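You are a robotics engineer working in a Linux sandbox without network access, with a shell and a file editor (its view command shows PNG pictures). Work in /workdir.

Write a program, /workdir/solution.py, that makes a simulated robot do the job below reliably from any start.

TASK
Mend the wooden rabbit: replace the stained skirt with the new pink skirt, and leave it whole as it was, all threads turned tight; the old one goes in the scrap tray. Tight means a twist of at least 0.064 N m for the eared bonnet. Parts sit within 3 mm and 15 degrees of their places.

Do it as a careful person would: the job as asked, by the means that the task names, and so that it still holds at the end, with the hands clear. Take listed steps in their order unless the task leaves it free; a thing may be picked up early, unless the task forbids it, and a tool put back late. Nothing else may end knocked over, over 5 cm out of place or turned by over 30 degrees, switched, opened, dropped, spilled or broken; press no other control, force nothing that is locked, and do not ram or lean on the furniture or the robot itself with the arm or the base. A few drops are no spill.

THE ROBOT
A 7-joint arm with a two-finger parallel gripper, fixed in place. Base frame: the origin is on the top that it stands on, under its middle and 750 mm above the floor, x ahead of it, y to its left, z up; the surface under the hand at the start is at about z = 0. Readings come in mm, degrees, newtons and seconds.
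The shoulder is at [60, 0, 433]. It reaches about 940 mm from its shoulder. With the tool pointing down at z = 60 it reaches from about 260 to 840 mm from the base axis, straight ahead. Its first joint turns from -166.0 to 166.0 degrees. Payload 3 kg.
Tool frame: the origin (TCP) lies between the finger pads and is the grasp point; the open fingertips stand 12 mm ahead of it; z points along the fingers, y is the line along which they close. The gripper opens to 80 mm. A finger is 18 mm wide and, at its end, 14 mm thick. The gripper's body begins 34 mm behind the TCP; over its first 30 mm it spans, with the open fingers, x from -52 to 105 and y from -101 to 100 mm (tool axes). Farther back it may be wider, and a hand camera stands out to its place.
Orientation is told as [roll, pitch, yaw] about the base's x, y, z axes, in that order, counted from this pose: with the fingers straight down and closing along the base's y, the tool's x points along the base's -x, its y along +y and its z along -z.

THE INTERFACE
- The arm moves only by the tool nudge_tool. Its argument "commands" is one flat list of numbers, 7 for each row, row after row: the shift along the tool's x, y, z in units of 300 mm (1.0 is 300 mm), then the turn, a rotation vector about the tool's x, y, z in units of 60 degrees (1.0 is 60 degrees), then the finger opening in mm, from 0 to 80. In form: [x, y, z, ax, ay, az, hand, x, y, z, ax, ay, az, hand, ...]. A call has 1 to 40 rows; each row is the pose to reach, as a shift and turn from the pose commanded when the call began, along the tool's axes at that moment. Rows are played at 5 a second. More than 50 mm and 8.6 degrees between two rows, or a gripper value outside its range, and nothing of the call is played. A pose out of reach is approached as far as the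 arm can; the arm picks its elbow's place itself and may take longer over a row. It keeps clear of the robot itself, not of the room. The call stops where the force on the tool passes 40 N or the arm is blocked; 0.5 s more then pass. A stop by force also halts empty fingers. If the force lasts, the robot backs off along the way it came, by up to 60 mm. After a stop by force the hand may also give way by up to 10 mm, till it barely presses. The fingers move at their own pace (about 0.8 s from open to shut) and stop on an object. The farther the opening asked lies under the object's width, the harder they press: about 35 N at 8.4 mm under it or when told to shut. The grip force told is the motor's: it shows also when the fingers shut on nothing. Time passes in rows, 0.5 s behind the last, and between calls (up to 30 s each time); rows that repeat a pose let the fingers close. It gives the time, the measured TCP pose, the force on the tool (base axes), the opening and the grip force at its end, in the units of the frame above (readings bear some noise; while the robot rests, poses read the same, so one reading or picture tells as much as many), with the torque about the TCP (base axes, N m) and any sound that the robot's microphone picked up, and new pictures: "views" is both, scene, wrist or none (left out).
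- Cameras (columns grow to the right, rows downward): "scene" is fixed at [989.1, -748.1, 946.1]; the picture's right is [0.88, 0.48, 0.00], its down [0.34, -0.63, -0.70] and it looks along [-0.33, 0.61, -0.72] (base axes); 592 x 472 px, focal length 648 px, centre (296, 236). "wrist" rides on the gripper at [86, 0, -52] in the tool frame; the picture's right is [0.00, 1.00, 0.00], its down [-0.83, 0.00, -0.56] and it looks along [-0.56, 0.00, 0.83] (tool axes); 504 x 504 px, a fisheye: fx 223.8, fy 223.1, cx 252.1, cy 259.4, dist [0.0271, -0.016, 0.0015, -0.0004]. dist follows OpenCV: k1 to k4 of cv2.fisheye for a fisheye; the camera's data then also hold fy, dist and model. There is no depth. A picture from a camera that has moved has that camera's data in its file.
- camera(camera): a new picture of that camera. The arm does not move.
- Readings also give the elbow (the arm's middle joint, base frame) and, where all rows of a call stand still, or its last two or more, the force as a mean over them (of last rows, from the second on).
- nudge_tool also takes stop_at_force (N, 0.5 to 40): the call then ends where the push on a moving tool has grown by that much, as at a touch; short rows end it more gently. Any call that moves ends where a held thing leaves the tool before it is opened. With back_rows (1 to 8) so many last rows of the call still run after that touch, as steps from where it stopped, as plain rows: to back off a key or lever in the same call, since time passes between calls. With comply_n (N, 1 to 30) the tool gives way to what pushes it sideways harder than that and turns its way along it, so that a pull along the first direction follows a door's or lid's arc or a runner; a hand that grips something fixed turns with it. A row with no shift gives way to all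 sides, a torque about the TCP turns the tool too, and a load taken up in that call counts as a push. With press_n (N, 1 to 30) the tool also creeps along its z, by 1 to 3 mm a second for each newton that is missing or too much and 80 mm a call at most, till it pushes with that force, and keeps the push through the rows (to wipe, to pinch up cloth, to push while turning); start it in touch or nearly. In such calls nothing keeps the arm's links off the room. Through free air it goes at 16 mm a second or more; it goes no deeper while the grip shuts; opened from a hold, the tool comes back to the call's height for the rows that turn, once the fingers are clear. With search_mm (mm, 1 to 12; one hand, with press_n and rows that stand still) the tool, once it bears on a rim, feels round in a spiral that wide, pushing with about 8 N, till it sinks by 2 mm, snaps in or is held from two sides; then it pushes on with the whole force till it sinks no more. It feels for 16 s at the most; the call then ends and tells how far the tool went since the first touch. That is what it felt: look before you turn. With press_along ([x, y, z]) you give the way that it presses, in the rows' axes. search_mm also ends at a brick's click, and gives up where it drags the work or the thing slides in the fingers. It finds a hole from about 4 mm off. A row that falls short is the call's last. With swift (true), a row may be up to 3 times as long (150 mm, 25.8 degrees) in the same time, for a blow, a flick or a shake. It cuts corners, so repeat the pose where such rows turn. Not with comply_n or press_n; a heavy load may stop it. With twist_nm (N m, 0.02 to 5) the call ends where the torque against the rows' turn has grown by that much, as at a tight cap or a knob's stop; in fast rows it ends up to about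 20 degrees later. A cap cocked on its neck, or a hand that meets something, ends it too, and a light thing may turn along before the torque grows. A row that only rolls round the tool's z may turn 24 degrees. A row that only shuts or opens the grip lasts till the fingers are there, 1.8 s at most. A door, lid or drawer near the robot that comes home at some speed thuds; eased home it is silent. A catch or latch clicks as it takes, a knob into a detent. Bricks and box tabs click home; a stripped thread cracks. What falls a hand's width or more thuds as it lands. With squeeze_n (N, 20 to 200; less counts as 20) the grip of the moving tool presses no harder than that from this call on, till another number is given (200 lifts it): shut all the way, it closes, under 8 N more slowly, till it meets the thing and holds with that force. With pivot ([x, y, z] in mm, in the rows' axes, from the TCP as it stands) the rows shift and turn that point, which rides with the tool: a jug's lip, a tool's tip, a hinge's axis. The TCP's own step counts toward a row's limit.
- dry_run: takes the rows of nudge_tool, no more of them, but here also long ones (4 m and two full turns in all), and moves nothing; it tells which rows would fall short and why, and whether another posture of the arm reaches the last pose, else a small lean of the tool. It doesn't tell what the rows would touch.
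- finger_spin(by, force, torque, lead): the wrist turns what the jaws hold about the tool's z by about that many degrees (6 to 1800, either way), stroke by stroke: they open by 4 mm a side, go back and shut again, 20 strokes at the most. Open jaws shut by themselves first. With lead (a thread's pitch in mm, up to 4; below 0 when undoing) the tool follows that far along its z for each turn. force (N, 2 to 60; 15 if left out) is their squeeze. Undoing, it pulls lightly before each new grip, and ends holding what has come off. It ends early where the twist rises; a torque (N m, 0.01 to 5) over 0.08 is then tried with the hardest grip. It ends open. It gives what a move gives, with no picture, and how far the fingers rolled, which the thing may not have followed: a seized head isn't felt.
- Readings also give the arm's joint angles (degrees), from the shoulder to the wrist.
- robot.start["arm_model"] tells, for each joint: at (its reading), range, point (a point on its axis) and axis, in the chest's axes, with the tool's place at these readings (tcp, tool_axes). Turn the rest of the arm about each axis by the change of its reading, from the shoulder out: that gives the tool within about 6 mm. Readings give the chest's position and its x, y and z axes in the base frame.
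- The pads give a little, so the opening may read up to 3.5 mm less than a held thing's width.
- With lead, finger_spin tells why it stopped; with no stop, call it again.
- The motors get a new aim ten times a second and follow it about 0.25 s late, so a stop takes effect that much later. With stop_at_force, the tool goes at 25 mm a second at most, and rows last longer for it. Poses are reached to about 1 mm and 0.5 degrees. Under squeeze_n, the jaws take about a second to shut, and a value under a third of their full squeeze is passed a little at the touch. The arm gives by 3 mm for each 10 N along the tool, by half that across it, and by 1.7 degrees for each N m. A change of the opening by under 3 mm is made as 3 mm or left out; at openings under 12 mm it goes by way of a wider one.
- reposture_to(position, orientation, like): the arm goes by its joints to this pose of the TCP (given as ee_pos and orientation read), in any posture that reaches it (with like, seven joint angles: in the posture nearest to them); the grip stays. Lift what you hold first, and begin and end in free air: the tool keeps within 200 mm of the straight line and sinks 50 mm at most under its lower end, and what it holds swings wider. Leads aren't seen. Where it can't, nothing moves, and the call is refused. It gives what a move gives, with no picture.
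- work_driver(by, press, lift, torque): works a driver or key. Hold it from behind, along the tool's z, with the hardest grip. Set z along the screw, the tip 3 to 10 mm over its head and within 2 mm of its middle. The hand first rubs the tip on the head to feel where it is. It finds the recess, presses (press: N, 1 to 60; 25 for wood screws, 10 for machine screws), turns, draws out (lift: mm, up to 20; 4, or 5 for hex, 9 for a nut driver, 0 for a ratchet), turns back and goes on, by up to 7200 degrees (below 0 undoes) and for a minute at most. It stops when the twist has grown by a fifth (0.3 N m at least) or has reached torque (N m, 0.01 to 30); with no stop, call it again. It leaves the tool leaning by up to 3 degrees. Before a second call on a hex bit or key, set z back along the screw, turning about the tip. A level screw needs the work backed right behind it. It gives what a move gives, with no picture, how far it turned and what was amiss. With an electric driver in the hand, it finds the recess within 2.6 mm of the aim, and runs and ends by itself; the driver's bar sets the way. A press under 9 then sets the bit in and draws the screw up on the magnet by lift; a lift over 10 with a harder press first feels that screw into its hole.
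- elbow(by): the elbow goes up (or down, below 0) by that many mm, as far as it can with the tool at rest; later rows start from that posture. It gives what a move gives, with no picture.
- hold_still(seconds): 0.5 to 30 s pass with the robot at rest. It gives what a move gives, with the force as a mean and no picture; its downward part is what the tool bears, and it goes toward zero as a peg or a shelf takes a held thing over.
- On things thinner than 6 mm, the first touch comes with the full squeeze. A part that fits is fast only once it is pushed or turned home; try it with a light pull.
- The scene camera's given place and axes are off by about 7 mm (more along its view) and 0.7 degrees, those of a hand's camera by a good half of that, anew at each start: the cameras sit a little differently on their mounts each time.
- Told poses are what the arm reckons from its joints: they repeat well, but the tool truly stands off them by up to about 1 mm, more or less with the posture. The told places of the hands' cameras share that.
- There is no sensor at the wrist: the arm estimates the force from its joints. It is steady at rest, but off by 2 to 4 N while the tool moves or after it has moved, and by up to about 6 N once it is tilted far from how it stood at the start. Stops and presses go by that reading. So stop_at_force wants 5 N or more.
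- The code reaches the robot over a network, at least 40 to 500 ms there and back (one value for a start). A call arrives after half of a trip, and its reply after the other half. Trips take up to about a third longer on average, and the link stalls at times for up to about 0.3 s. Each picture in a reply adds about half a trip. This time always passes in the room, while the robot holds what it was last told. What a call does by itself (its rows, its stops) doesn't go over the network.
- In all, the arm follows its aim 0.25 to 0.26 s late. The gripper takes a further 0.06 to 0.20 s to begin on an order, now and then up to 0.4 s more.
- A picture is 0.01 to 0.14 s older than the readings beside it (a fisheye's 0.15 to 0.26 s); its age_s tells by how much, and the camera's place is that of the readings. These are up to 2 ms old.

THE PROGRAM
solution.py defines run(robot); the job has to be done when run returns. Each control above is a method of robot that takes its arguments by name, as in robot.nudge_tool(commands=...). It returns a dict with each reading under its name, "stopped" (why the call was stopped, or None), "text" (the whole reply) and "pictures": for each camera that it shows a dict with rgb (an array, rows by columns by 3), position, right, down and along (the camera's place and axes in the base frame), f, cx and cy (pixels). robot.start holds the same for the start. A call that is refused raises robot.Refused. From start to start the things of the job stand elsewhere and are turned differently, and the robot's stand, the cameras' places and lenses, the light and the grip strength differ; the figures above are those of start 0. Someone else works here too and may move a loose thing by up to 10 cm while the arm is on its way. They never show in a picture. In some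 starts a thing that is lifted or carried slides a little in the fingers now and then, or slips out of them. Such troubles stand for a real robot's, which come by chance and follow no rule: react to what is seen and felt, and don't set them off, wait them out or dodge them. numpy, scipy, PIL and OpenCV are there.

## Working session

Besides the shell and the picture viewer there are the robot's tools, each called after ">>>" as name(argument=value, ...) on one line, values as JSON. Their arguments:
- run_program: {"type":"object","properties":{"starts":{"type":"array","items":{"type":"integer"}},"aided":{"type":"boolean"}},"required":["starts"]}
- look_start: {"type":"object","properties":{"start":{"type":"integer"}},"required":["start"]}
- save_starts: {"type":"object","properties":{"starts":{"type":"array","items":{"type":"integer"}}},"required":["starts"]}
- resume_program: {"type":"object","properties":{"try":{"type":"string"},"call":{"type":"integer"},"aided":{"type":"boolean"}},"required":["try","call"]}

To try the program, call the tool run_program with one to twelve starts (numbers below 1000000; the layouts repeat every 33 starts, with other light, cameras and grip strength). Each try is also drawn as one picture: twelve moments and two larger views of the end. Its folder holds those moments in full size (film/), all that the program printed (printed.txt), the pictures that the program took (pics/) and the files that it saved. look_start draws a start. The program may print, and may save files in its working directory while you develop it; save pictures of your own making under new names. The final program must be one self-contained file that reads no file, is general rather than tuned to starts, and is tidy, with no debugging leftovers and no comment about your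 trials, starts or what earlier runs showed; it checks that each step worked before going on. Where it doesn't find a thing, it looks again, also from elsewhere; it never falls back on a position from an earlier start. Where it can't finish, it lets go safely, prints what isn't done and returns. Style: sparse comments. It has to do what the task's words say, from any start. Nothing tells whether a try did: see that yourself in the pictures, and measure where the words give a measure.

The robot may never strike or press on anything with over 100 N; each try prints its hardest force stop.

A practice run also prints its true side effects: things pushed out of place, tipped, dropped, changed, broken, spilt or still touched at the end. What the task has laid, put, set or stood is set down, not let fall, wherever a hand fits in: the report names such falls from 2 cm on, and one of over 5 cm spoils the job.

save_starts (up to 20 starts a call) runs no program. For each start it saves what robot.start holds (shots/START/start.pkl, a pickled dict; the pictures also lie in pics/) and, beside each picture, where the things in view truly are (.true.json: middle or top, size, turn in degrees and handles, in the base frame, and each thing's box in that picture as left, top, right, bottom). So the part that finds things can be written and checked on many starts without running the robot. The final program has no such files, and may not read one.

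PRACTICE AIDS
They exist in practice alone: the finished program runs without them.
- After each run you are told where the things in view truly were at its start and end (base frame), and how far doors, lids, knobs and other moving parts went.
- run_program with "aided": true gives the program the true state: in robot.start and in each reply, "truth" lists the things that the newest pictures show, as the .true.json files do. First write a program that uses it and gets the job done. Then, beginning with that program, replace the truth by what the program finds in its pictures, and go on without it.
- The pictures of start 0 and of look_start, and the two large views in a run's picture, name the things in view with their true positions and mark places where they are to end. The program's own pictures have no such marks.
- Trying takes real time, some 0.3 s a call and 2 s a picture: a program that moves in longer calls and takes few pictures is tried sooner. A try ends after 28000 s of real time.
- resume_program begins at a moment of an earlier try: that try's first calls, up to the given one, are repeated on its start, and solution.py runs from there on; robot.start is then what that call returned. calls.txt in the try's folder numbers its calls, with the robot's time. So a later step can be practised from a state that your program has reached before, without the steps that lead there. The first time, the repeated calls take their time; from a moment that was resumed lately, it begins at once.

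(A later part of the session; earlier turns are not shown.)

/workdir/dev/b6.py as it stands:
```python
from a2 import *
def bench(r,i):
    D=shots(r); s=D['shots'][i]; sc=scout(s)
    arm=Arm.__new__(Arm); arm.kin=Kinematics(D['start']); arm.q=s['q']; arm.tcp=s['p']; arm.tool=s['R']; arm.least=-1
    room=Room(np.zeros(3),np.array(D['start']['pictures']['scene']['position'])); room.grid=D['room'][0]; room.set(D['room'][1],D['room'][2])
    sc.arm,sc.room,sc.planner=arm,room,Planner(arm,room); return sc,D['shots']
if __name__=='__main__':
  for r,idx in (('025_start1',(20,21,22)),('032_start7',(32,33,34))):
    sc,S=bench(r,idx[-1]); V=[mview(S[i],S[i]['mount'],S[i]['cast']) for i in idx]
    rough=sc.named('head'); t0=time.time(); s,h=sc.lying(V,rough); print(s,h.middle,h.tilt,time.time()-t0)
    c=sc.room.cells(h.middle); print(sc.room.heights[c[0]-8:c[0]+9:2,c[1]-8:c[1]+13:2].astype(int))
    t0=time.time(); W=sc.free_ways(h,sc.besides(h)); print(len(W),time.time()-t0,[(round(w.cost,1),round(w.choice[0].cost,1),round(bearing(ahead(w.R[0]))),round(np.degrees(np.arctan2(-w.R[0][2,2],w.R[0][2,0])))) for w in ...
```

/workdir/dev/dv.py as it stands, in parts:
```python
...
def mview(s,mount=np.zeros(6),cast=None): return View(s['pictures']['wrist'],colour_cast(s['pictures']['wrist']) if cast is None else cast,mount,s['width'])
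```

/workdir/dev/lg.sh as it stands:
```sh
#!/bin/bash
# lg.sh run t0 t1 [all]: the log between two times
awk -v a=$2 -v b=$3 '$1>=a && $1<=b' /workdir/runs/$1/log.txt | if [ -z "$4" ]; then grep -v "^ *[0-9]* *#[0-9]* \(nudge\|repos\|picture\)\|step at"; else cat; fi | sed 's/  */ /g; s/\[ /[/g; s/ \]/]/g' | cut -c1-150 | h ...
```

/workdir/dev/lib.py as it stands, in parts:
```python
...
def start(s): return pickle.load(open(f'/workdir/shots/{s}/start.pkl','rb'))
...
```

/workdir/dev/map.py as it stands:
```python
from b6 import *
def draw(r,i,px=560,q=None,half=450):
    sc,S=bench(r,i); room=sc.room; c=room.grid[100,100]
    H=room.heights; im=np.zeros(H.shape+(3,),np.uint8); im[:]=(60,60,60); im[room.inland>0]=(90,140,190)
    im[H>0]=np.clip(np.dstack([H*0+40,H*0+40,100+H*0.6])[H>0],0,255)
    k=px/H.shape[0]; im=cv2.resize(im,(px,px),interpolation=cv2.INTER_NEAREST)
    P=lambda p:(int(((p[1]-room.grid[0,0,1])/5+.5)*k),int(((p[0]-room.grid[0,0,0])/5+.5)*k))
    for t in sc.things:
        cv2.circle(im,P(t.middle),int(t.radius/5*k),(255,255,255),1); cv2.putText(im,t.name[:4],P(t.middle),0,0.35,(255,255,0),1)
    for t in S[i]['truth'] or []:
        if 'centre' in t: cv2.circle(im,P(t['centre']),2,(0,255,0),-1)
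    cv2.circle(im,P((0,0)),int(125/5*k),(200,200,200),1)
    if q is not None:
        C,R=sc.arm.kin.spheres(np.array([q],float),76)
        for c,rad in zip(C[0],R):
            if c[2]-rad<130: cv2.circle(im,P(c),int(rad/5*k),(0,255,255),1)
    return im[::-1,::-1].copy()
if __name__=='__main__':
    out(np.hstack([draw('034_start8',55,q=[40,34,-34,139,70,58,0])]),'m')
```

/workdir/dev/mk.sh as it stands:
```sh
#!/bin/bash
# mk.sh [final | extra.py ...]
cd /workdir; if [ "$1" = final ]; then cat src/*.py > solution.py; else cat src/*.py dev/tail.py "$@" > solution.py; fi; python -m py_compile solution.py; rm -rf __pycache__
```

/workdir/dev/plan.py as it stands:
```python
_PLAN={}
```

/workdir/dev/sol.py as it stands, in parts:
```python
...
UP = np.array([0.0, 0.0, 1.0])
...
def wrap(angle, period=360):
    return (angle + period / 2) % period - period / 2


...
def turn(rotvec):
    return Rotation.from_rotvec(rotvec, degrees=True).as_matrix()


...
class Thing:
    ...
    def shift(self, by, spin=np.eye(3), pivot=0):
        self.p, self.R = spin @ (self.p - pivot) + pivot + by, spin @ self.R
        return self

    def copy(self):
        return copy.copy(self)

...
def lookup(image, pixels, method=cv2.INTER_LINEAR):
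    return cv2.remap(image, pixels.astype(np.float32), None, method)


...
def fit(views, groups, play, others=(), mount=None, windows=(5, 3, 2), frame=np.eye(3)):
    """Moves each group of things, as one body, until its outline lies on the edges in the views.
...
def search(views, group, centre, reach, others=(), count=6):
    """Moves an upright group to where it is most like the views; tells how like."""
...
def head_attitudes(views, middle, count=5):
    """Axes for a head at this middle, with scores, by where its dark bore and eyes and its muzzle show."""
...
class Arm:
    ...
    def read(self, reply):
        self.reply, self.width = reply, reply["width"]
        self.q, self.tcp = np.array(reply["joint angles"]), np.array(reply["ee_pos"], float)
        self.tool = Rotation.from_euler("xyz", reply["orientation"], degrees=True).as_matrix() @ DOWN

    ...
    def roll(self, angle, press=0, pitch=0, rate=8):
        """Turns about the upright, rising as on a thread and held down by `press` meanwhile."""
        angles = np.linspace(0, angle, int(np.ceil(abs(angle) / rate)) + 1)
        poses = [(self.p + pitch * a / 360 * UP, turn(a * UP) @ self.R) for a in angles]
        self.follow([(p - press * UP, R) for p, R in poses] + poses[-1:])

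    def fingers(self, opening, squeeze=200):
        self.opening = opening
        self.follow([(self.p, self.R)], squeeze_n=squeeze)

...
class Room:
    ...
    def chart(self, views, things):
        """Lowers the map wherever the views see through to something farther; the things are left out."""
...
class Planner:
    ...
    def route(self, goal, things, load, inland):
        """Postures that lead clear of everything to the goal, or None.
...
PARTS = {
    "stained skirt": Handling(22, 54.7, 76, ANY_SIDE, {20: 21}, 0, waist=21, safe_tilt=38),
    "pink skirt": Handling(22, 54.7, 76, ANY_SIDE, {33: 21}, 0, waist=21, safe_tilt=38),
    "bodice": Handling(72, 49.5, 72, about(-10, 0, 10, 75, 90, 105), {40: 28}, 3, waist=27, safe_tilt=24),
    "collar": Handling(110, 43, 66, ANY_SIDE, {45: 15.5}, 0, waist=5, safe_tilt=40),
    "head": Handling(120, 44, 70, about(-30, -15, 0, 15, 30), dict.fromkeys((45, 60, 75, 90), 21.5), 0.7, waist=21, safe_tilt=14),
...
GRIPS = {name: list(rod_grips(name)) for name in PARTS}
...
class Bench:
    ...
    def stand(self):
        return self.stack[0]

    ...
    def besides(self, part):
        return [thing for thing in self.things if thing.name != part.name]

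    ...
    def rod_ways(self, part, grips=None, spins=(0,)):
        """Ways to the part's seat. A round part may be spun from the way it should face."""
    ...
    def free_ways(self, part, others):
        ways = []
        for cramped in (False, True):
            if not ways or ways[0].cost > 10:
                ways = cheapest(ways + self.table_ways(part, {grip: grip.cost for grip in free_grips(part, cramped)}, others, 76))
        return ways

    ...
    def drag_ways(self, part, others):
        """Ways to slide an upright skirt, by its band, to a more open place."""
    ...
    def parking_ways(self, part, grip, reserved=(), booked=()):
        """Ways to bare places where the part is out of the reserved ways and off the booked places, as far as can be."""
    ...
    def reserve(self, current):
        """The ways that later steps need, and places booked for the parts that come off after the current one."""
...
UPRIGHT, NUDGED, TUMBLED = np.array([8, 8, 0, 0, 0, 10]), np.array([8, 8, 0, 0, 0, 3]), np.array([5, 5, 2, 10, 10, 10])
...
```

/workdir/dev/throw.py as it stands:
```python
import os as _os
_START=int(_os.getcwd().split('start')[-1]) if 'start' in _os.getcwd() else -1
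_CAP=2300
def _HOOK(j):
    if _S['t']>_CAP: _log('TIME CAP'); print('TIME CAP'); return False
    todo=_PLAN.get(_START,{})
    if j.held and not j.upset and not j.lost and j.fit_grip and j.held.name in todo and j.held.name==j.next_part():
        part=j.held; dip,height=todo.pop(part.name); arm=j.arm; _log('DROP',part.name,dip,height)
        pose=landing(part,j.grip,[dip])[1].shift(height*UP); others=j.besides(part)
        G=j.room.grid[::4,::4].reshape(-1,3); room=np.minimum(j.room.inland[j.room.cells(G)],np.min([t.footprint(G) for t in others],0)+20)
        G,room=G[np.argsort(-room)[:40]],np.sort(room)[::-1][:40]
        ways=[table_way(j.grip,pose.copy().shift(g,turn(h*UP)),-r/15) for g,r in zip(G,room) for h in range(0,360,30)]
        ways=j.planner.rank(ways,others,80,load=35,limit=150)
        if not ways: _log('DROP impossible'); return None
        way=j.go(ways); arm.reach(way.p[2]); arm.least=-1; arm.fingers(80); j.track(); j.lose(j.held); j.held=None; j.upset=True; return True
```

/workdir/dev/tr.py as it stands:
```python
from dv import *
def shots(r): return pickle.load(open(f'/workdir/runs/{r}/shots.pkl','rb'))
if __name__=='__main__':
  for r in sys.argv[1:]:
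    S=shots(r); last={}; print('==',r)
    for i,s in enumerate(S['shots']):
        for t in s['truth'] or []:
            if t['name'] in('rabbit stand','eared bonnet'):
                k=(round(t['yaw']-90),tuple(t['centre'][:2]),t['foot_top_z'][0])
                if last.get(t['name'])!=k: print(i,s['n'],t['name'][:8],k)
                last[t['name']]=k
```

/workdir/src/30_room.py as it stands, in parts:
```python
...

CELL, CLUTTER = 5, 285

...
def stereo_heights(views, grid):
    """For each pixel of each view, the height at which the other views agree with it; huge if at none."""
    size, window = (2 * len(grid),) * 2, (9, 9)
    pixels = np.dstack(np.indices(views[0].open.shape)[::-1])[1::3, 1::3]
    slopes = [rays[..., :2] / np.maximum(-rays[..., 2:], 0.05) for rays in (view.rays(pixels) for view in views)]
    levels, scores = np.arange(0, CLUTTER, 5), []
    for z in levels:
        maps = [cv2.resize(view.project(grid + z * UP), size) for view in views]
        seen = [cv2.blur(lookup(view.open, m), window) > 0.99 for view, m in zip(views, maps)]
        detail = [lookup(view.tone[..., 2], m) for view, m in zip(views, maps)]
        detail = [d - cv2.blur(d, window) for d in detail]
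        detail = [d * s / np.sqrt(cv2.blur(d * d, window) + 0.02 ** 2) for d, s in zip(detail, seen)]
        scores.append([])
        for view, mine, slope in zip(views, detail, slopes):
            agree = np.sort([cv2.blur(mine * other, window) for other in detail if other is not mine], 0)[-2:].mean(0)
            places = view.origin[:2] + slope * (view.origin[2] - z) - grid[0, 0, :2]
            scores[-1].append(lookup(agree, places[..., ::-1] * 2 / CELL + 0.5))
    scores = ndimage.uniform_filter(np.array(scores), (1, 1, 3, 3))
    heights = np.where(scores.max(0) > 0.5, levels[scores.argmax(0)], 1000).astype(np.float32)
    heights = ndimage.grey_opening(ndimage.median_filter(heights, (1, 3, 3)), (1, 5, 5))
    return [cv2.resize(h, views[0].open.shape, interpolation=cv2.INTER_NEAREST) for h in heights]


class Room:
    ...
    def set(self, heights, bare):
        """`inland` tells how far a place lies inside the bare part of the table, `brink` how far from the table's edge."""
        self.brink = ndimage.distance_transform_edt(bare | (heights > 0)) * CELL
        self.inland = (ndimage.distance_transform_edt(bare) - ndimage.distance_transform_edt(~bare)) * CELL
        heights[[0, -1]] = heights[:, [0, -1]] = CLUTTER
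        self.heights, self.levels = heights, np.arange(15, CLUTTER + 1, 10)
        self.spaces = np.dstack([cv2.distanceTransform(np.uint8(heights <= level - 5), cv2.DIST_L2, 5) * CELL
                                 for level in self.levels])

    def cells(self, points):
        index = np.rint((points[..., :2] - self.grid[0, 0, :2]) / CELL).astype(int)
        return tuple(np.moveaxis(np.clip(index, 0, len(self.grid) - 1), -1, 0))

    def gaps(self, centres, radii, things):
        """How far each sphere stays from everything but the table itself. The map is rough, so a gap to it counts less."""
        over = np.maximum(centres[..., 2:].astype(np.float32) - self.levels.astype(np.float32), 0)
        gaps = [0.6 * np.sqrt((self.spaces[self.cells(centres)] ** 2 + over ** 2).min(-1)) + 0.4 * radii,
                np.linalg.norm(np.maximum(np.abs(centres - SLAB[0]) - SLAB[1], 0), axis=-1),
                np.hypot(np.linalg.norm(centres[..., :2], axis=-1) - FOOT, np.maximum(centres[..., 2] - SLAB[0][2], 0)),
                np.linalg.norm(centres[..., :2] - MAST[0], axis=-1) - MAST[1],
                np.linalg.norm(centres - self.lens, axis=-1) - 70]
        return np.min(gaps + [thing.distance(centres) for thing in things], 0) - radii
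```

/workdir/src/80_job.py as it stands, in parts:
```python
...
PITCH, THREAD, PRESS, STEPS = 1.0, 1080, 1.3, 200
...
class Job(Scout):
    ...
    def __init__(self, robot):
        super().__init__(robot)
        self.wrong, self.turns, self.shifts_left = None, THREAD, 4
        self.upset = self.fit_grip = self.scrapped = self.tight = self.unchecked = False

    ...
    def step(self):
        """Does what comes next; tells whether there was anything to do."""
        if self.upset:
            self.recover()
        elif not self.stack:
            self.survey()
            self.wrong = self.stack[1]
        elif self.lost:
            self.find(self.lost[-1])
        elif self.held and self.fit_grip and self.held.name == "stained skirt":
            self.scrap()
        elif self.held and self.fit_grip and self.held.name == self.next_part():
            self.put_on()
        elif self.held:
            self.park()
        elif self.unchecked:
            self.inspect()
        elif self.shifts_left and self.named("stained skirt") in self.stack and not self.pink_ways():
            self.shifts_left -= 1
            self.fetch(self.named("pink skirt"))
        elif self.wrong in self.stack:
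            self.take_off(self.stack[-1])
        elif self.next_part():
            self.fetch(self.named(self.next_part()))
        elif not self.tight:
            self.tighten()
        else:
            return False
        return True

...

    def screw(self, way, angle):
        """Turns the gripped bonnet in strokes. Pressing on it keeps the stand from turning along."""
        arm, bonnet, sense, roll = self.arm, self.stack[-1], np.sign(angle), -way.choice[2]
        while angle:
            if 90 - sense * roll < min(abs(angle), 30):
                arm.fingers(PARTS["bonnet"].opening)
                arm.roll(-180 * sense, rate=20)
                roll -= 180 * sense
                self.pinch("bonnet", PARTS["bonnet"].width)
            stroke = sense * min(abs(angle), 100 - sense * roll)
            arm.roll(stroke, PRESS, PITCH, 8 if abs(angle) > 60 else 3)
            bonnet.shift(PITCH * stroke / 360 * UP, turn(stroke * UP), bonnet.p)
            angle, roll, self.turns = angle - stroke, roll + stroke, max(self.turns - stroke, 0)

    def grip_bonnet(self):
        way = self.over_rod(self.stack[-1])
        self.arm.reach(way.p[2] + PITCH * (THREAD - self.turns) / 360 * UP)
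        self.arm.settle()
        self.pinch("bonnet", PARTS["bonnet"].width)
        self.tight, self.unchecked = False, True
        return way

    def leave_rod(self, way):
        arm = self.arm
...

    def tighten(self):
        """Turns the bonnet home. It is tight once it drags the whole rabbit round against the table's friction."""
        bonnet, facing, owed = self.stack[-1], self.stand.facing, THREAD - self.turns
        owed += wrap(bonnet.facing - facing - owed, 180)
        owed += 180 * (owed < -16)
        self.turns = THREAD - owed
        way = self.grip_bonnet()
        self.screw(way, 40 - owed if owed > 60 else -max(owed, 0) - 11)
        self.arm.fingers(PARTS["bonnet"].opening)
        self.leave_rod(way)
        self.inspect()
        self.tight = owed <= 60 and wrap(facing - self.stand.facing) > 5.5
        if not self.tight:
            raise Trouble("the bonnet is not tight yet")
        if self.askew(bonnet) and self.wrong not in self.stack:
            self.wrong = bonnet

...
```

```bash
cd /workdir/dev; cat > d11.py <<'E'
from map import *
import glob
# stand turn per phase
for f in sorted(glob.glob('/workdir/runs/03[5-9]_start*/shots.pkl')):
    r=f.split('/')[-2]; D=shots(r); seq=[]; 
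    for s in D['shots']:
        for t in s['truth'] or []:
            if t['name']=='rabbit stand':
                k=(t['yaw'],np.array(t['centre'][:2]))
                if not seq or abs(wrap(k[0]-seq[-1][0]))>=2 or np.linalg.norm(k[1]-seq[-1][1])>2.5: seq.append((*k,len(s['stack']),s['n']))
    print(r[1:],' '.join('%+d/%.0fmm@%d'%(wrap(b[0]-a[0]),np.linalg.norm(b[1]-a[1]),b[3]) for a,b in zip(seq,seq[1:])))
E
timeout 500 python d11.py
```

```text
35_start0 -10/3mm@850 -3/2mm@1189 -9/1mm@1225
35_start10 
35_start11 +2/2mm@67 -6/4mm@488 -8/3mm@526
35_start12 +5/1mm@65 +0/3mm@251 +2/1mm@300
35_start13 +2/1mm@66 -4/2mm@696 -9/1mm@729
35_start15 
35_start16 
35_start18 +7/4mm@67 +0/4mm@945 -9/6mm@1040 -17/1mm@1072
35_start2 -11/2mm@665
35_start30 -10/2mm@852
35_start4 +5/3mm@65 -9/4mm@634 -8/0mm@666
35_start8 -7/0mm@557
36_start1 -6/4mm@555 -8/1mm@588
36_start10 -12/1mm@533
36_start14 
36_start15 
36_start16 +2/1mm@270 -12/1mm@826
36_start17 +2/1mm@77 -4/2mm@565 -10/1mm@601
36_start19 -9/1mm@994
36_start3 -7/1mm@503
36_start5 +2/1mm@76
36_start6 -1/4mm@185
36_start7 +2/1mm@77 -11/1mm@545
36_start9 -10/2mm@560
37_start20 -9/1mm@520
37_start21 -10/0mm@506
37_start22 -9/5mm@516 -13/1mm@549
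37_start23 -9/1mm@534
37_start24 +7/1mm@76 -18/7mm@500 -9/1mm@532
37_start25 +4/2mm@77 -3/2mm@484 -9/1mm@517
37_start26 +4/3mm@78 -10/0mm@534
37_start28 -10/1mm@523
37_start29 -8/1mm@542
37_start31 -12/1mm@507
37_start32 -11/2mm@562
```

```bash
cd /workdir/dev; dmesg 2>/dev/null | tail -3; cat /sys/fs/cgroup/memory.events /sys/fs/cgroup/memory.max /sys/fs/cgroup/memory.peak 2>/dev/null; cat ../src/15_view.py; cat > d12.py <<'E'
from map import *
import tracemalloc
def peak(name,f):
    tracemalloc.start(); t=time.time(); r=f(); c,p=tracemalloc.get_traced_memory(); tracemalloc.stop(); print(name,'kept %.0f peak %.0f MB %.1fs'%(c/1e6,p/1e6,time.time()-t)); return r
sc,S=bench('037_start28',11)
V=peak('views',lambda:[mview(s,s['mount'],s['cast']) for s in S[1:8]])
rabbit=sc.stack; pink,tray=sc.loose
peak('search',lambda:search(V,[t.copy() for t in rabbit],rabbit[0].p,150))
peak('search',lambda:search(V,[tray.copy()],rabbit[0].p,450))
peak('fit',lambda:fit(V,[rabbit,[pink],[tray]],UPRIGHT,mount=S[8]['mount'].copy()))
peak('chart',lambda:sc.room.chart(V,[rabbit[0],pink,tray]))
peak('rod',lambda:sc.rod_ways(rabbit[-1]))
peak('park',lambda:sc.parking_ways(rabbit[-1],GRIPS['bonnet'][0],*sc.reserve(rabbit[-1])))
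peak('free',lambda:sc.free_ways(pink,sc.besides(pink)))
peak('drag',lambda:sc.drag_ways(pink,sc.besides(pink)))
peak('route',lambda:sc.planner.route(np.array([90,20,0,100,0,60,0.]),sc.things,45,35))
peak('att',lambda:list(head_attitudes(V,pink.p)))
E
python d12.py
```

```text
# ---------------------------------------------------------------- pictures

def colour_cast(picture):
    """The tint of the bright, nearly grey pixels."""
    pixels = cv2.resize(picture["rgb"], None, fx=0.25, fy=0.25, interpolation=cv2.INTER_AREA).reshape(-1, 3)
    pixels = pixels[(pixels.max(1) < 245) & (pixels.min(1) > 20)].astype(float)
    tints, tint = np.log(pixels / pixels[:, 1:2]), np.zeros(3)
    for width in (0.2, 0.15, 0.1, 0.07, 0.05):
        weights = np.exp(-((tints - tint) ** 2).sum(1) / width ** 2 / 2) * pixels[:, 1] ** 3
        tint = weights @ tints / weights.sum()
    return np.exp(tint)


class View:
    """A picture with its camera. A mount corrects the camera's place and turn, in its own axes."""

    def __init__(self, picture, cast, mount=np.zeros(6), opening=80):
        self.picture, self.opening, self.dist = picture, opening, picture.get("dist")
        self.centre = np.array([picture["cx"], picture["cy"]])
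        self.focal = np.array([picture["f"], picture.get("fy", picture["f"])])
        self.rgb = (picture["rgb"] / cast).astype(np.float32)
        red, green, blue = np.moveaxis(cv2.GaussianBlur(self.rgb, (0, 0), 0.7) + 8, -1, 0)
        self.tone = np.log(np.dstack([red / green, blue / green, (red + green + blue) / 3]))
        wood = np.linalg.norm(self.tone[..., :2] - TONES[TABLE][:2], axis=-1) < 0.08
        light = np.median(self.tone[wood, 2]) if wood.sum() > 2000 else np.log(115)
        self.tone[..., 2] -= light
        self.contrast = self.rgb @ np.float32([[0.8, 0.5, 0.25], [-0.8, 0.5, 0.25], [0, -1, 0.25]]) * float(115 / np.exp(light))
        self.likenesses = {}
        self.remount(mount)

    def remount(self, mount):
        axes = Rotation.from_matrix([self.picture[key] for key in ("right", "down", "along")]).as_matrix()
        self.origin, self.axes = self.picture["position"] + mount[:3] @ axes, turn(mount[3:]) @ axes
        self.open = np.ones(self.rgb.shape[:2], np.float32)
        if self.dist is not None:
            pixels = np.dstack(np.indices(self.open.shape)[::-1])
            x, y, z = np.moveaxis(self.rays(pixels) @ axes.T @ CAMERA_AXES, -1, 0)
            lens = CAMERA + mount[:3] @ CAMERA_AXES
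            depth = (8 - lens[0]) / np.minimum(x, -1e-3)
            ahead, aside = lens[2] + z * depth, np.abs(lens[1] + y * depth) - self.opening / 2
            finger = (ahead < 16) & (aside > -7) & (aside < 20 - np.minimum(ahead, 0))
            self.open *= ~finger & (ahead > -27) & (np.linalg.norm(pixels - self.centre, axis=-1) < 243)

    def stretch(self, angle):
        return np.polyval([*self.dist[::-1], 1], angle ** 2)

    def project(self, points, mount=None):
        d = (points - self.origin) @ self.axes.T
        if mount is not None:
            d = (d - mount[:3]) @ turn(mount[3:]).T
        if self.dist is None:
            return d[..., :2] / np.maximum(d[..., 2:], 1e-3) * self.focal + self.centre
        side = np.hypot(d[..., :1], d[..., 1:2]) + 1e-9
        angle = np.minimum(np.arctan2(side, d[..., 2:]), 1.5)
        return d[..., :2] * (angle * self.stretch(angle) / side) * self.focal + self.centre

    def rays(self, pixels):
        xy = (pixels - self.centre) / self.focal
        if self.dist is None:
            return unit(np.concatenate([xy, np.ones_like(xy[..., :1])], -1)) @ self.axes
        bent = angle = np.linalg.norm(xy, axis=-1, keepdims=True)
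        for _ in range(3):
            angle = bent / self.stretch(angle)
        return np.concatenate([unit(xy) * np.sin(angle), np.cos(angle)], -1) @ self.axes

    def likeness(self, colour):
        if colour not in self.likenesses:
            spread = 0.045 + 0.13 * np.abs(TONES[colour][:2]), 0.8 if colour in (TABLE, SLATE) else 0.35
            off = (self.tone - np.float32(TONES[colour])) / np.hstack(spread).astype(np.float32)
            self.likenesses[colour] = np.exp(-(off ** 2).sum(-1) / 2)
        return self.likenesses[colour]

    def sample(self, image, points):
        """The image's values at the points, and whether the points are in sight."""
        pixels = self.project(points)
        seen = lookup(self.open, pixels)
        return lookup(image, pixels), seen > 0.99


def lookup(image, pixels, method=cv2.INTER_LINEAR):
    return cv2.remap(image, pixels.astype(np.float32), None, method)
views kept 71 peak 103 MB 0.3s
search kept 64 peak 70 MB 2.0s
search kept 7 peak 15 MB 1.0s
fit kept 7 peak 40 MB 2.1s
chart kept 6 peak 185 MB 5.5s
rod kept 0 peak 6 MB 0.2s
park kept 1 peak 147 MB 5.6s
free kept 1 peak 75 MB 2.9s
drag kept 1 peak 136 MB 1.5s
route kept 0 peak 104 MB 0.4s
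att kept 0 peak 6 MB 0.3s
```

```bash
cd /workdir; python - <<'E'
def sub(f,a,b,n=1):
    s=open('src/'+f).read(); assert s.count(a)==n,(f,a,s.count(a)); open('src/'+f,'w').write(s.replace(a,b))
sub('30_room.py','''    levels, scores = np.arange(0, CLUTTER, 5), []
    for z in levels:
''','''    bests, heights = (np.full((len(views), *pixels.shape[:2]), value, np.float32) for value in (0.5, 1000))
    for z in range(0, CLUTTER, 5):
''')
sub('30_room.py','''        scores.append([])
        for view, mine, slope in zip(views, detail, slopes):''','''        for view, mine, slope, best, height in zip(views, detail, slopes, bests, heights):''')
sub('30_room.py','''            scores[-1].append(lookup(agree, places[..., ::-1] * 2 / CELL + 0.5))
    scores = ndimage.uniform_filter(np.array(scores), (1, 1, 3, 3))
    heights = np.where(scores.max(0) > 0.5, levels[scores.argmax(0)], 1000).astype(np.float32)
''','''            score = cv2.blur(lookup(agree, places[..., ::-1] * 2 / CELL + 0.5), (3, 3))
            height[score > best] = z
            best[:] = np.maximum(best, score)
''')
sub('30_room.py','''        self.heights, self.levels = heights, np.arange(15, CLUTTER + 1, 10)
        self.spaces = np.dstack([cv2.distanceTransform(np.uint8(heights <= level - 5), cv2.DIST_L2, 5) * CELL
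                                 for level in self.levels])
''','''        self.heights, self.spaces = heights, np.full((*heights.shape, CEILING // LAYER), np.inf, np.float32)
        for level in range(15, CLUTTER + 1, 10):
            beside = cv2.distanceTransform(np.uint8(heights <= level - 5), cv2.DIST_L2, 5)[..., None] * CELL
            over = np.maximum(np.arange(LAYER / 2, CEILING, LAYER, dtype=np.float32) - level, 0)
            np.minimum(self.spaces, np.sqrt(beside ** 2 + over ** 2), out=self.spaces)
''')
sub('30_room.py','''        over = np.maximum(centres[..., 2:].astype(np.float32) - self.levels.astype(np.float32), 0)
        gaps = [0.6 * np.sqrt((self.spaces[self.cells(centres)] ** 2 + over ** 2).min(-1)) + 0.4 * radii,''','''        layers = np.clip(centres[..., 2], 0, CEILING - 1).astype(int) // LAYER
        gaps = [0.6 * self.spaces[(*self.cells(centres), layers)] + 0.4 * radii,''')
sub('30_room.py','CELL, CLUTTER = 5, 285','CELL, LAYER, CLUTTER, CEILING = 5, 4, 285, 480')
sub('80_job.py','''        elif not self.tight:
            self.tighten()
''','''        elif not self.tight and self.turn_backs_left and 10 < wrap(self.heading - self.stand.facing) < 45:
            self.turn_back()
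        elif not self.tight:
            self.tighten()
''')
sub('80_job.py','''            self.wrong = self.stack[1]
''','''            self.wrong, self.heading = self.stack[1], self.stand.facing
''')
sub('80_job.py','''        self.wrong, self.turns, self.shifts_left = None, THREAD, 4
''','''        self.wrong, self.turns, self.heading, self.shifts_left, self.turn_backs_left = None, THREAD, 0, 4, 2
''')
sub('80_job.py','def screw(self, way, angle):','def screw(self, way, angle, press=PRESS):')
sub('80_job.py','arm.roll(stroke, PRESS, PITCH','arm.roll(stroke, press, PITCH')
sub('80_job.py','''    def tighten(self):''','''    def turn_back(self):
        """Lifts the rabbit a little by its bonnet and undoes the turn that the screwing has given it."""
        self.turn_backs_left -= 1
        way = self.grip_bonnet()
        angle, turns = wrap(self.heading - self.stand.facing) + 4, self.turns
        self.screw(way, angle, press=-5)
        self.turns = turns
        for part in self.stack[:-1]:
            part.shift(0, turn(angle * UP), part.p)
        self.arm.fingers(PARTS["bonnet"].opening)
        self.leave_rod(way)

    def tighten(self):''')
E
cd dev; python d12.py; python - <<'E'
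from map import *
sc,S=bench('037_start28',11); H=sc.room.heights.copy()
V=[mview(s,S[8]['mount'],s['cast']) for s in S[1:8]]
sc.room.chart(V,[sc.stack[0],*sc.loose]); print((abs(sc.room.heights-H)>10).mean())
E
grep -n "FLAGS=" tail.py; grep -n "for _n in" tail.py; grep -n "step at\|INSPECT\|TIGHTEN" ../runs/037_start24/log.txt | tail -8
```

```text
views kept 71 peak 103 MB 0.5s
search kept 64 peak 70 MB 4.2s
search kept 7 peak 15 MB 2.4s
fit kept 7 peak 40 MB 4.0s
chart kept 20 peak 84 MB 12.5s
rod kept 0 peak 6 MB 0.4s
park kept 1 peak 105 MB 11.8s
free kept 1 peak 49 MB 6.3s
drag kept 1 peak 89 MB 3.8s
route kept 0 peak 104 MB 0.7s
att kept 0 peak 6 MB 0.7s
0.003787034974381822
88:_FLAGS=('turns','upset','fit_grip','scrapped','tight','unchecked')
63:for _n in ('survey','take_off','park','scrap','fetch','put_on','recover','drag','thread','find','tighten','inspect','give_up'):
521:  830   step at call 435
538:  858   step at call 449
591:  967   step at call 496
592:  967 INSPECT   cpu 104
612:  989   step at call 511
613:  989 TIGHTEN   cpu 116
632: 1021 INSPECT   cpu 117
653: 1045   step at call 544
```

```bash
cd /workdir; ps aux --sort=-%cpu | head -4 | cut -c1-150; sed -i "s/'tighten','inspect'/'tighten','turn_back','inspect'/; s/_FLAGS=('turns',/_FLAGS=('heading','turns',/" dev/tail.py; cat > dev/r1.py <<'E'
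_RESUME=('037_start24',511)
def _HOOK(j):
    j.heading=-20
E
dev/mk.sh dev/r1.py
```

```text
USER       PID %CPU %MEM    VSZ   RSS TTY      STAT START   TIME COMMAND
root         1  0.3  0.3  66624 14320 ?        S<Ll 04:00   2:26 /process_api --firecracker-init --addr 0.0.0.0:2024 --max-ws-buffer-size 32768 --bloc
root      3146  0.3  0.0      0     0 ?        I    05:34   1:56 [kdamond.0]
```

>>> resume_program(try="037_start24", call=511, aided=true)

```text
start 24: the program ran to its end; ended at 1096 s after 66 calls; force stops 0; side effects: none; picture: runs/038_start24/film.png
truly, at the start (base frame, mm): rabbit stand middle [695.0, -29.0, 86.0], turned 63.0 degrees; pink skirt middle [647.0, -194.0, 25.0], turned -170.0 degrees; blue bodice middle [698.0, -31.0, 91.0], turned 63.0 degrees; ruff collar middle [695.0, -29.0, 115.0], turned 63.0 degrees; wooden rabbit head middle [698.0, -31.0, 140.0], turned 63.0 degrees; eared bonnet middle [695.0, -29.0, 194.0], turned 63.0 degrees; stained skirt middle [695.0, -29.0, 47.0], turned 63.0 degrees; scrap tray top [660.0, 125.0, 4.0], turned 90.0 degrees; ball of yarn middle [379.0, 67.0, 104.0], turned -70.0 degrees; doll ear middle [269.0, -163.0, 224.0], turned to 0.1 degrees (shut -60.0, open 60.0); ball of yarn middle [448.0, 1.0, 49.0], turned -83.0 degrees; ball of yarn middle [427.0, 153.0, 55.0], turned 99.0 degrees; ball of yarn middle [337.0, -14.0, 53.0], turned 110.0 degrees; wicker basket middle [390.0, 70.0, 43.0], turned -82.0 degrees; ball of yarn middle [320.0, 137.0, 48.0], turned -94.0 degrees; doll ear middle [195.0, -161.0, 224.0], turned to 0.1 degrees (shut -60.0, open 60.0)
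truly, at the end (base frame, mm): rabbit stand middle [698.0, -23.0, 86.0], turned 63.0 degrees; pink skirt middle [698.0, -22.0, 47.0], turned -23.0 degrees; blue bodice middle [701.0, -24.0, 91.0], turned 62.0 degrees; ruff collar middle [697.0, -22.0, 115.0], turned 65.0 degrees; wooden rabbit head middle [701.0, -24.0, 140.0], turned 60.0 degrees; eared bonnet middle [698.0, -23.0, 194.0], turned 63.0 degrees; stained skirt middle [644.0, 135.0, 29.0], turned 89.0 degrees; scrap tray top [660.0, 125.0, 4.0], turned 90.0 degrees; scrap tray middle [660.0, 125.0, 11.0], turned 90.0 degrees; ball of yarn middle [379.0, 67.0, 104.0], turned -70.0 degrees; ball of yarn middle [448.0, 1.0, 49.0], turned -83.0 degrees; ball of yarn middle [427.0, 153.0, 55.0], turned 99.0 degrees; wicker basket middle [390.0, 70.0, 43.0], turned -82.0 degrees
truly, parts that move: doll ear turns from -60 (shut) to 60 (open) degrees: 0.1 at the start, 0.1 to 0.1 on the way, 0.1 at the end; doll ear turns from -60 (shut) to 60 (open) degrees: 0.1 at the start, 0.1 to 0.1 on the way, 0.1 at the end; doll ear turns from -60 (shut) to 60 (open) degrees: 0.1 at the start, 0.1 to 0.1 on the way, 0.1 at the end; far doll arm turns from -40 (shut) to 170 (open) degrees: 0 at the start, 0 to 0 on the way, 0 at the end
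```

```bash
cd /workdir; N=50 dev/lg.sh 038_start24 0 2000 all | grep -v "picture\|repos\|went" | sed 's/\[[-0-9 ]*\] *\(stopped.*\)\?$/\1/' | cut -c1-120; N=60 dev/lg.sh 038_start24 1040 2000 | grep -v went | cut -c1-120;  cd dev; python tr.py 038_start24
```

```text
 989 step at call 511
 989 TURN_BACK cpu 2
 992 #513 nudge 1 [678.4, 35.5, 217.3] F [-0.6, 0.6, 0.4] Tz -0.01 w 50.1 
 993 locate 1.57 0s stand at [699 -21 0] err [1.8 0.9 0.] f -38 df 2 tilt 0/0
 995 #516 nudge 1 [676.5, 35.0, 217.6] F [-0.1, 0.5, -0.1] Tz 0.16 w 50.1 
 998 #517 nudge 13 f7 [698.4, -21.0, 217.3] F [-0.7, 0.1, 0.0] Tz 0.01 w 50.1 
 999 locate 1.45 0s stand at [698 -21 0] err [1.3 0.7 0.] f -38 df 1 tilt 0/0
 1000 #520 nudge 1 [698.3, -20.5, 217.2] F [-0.7, 0.1, -0.1] Tz -0.05 w 50.1 
 1002 #521 nudge 4 f7 [698.2, -21.0, 200.5] F [-0.6, -0.1, 0.7] Tz 0.11 w 50.1 
 1002 #522 nudge 1 [698.2, -21.1, 200.5] F [-0.7, 0.0, 1.0] Tz 0.18 w 50.1 
 1004 #523 nudge 1 [697.9, -21.2, 200.1] F [-3.0, -0.2, 2.6] Tz 0.09 w 6.0 
 1006 #524 nudge 9 [698.4, -21.7, 200.6] F [-0.3, -0.5, -1.6] Tz 0.1 w 6.0 
 1008 #525 nudge 1 [698.6, -21.9, 199.8] F [0.9, 0.0, 0.4] Tz 0.14 w 49.9 
 1009 #526 nudge 4 f7 [698.6, -21.1, 216.7] F [1.8, -0.3, -0.5] Tz 0.11 w 49.9 
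 1010 #527 nudge 3 [698.2, -20.7, 217.0] F [1.0, -1.6, -0.2] Tz 0.11 w 49.9 
 1011 #528 nudge 2 [676.7, 34.7, 216.6] F [1.6, -1.9, -0.4] Tz 0.09 w 49.9 
 1011 step at call 528
 1011 INSPECT cpu 3
 1034 locate 1.33 1s stand at [698 -22 0] err [0.5 1.3 0.] f -17 df -0 tilt 0/0
 1034 seated 1.39 1s stand at [698 -22 0] err [0.6 1. 0.4] f -17 df 1 tilt 0/0
 1034 seated 1.33 3s bodice at [697 -22 71] err [1.1 1.2 -1.1] f -18 df -1 tilt 0/0
 1034 seated 1.32 3s bonnet at [698 -22 161] err [0.8 1.1 0.1] f 42 df 0 tilt 0/0
 1034 step at call 544
 1034 TIGHTEN cpu 16
 1051 #547 nudge 1 [656.7, 22.6, 217.3] F [-0.5, 0.1, -0.5] Tz 0.05 w 49.9 
 1052 locate 1.54 0s stand at [698 -21 0] err [1. 1.9 0.] f -17 df 1 tilt 0/0
 1052 locate 1.54 0s stand at [698 -21 0] err [1. 1.9 0.] f -17 df 1 tilt 0/0
 1058 locate 1.42 0s stand at [698 -22 0] err [0.7 1.2 0.] f -17 df 1 tilt 0/0
 1073 INSPECT cpu 17
 1096 locate 1.32 1s stand at [698 -22 0] err [0.1 1.2 0.] f -27 df 2 tilt 0/0
 1096 seated 1.45 1s stand at [698 -22 0] err [0.3 1.1 0.4] f -27 df -0 tilt 0/0
 1096 seated 1.33 1s bodice at [698 -22 71] err [0.5 0.5 -1.2] f -28 df -0 tilt 0/0
 1096 seated 1.42 2s bonnet at [698 -22 161] err [0.2 1.2 -0.1] f -27 df -1 tilt 0/0
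 1096 END cpu 25
== 038_start24
0 515 rabbit s (-38, (697.0, -22.0), 0.0)
0 515 eared bo (22, (697.0, -22.0), 161.0)
2 532 rabbit s (-17, (697.0, -23.0), 0.0)
2 532 eared bo (42, (697.0, -23.0), 161.0)
8 566 rabbit s (-27, (698.0, -23.0), 0.0)
8 566 eared bo (-27, (698.0, -23.0), 161.0)
```

```bash
cd /workdir; dev/mk.sh dev/throw.py dev/plan.py
```

```text
(no output)
```

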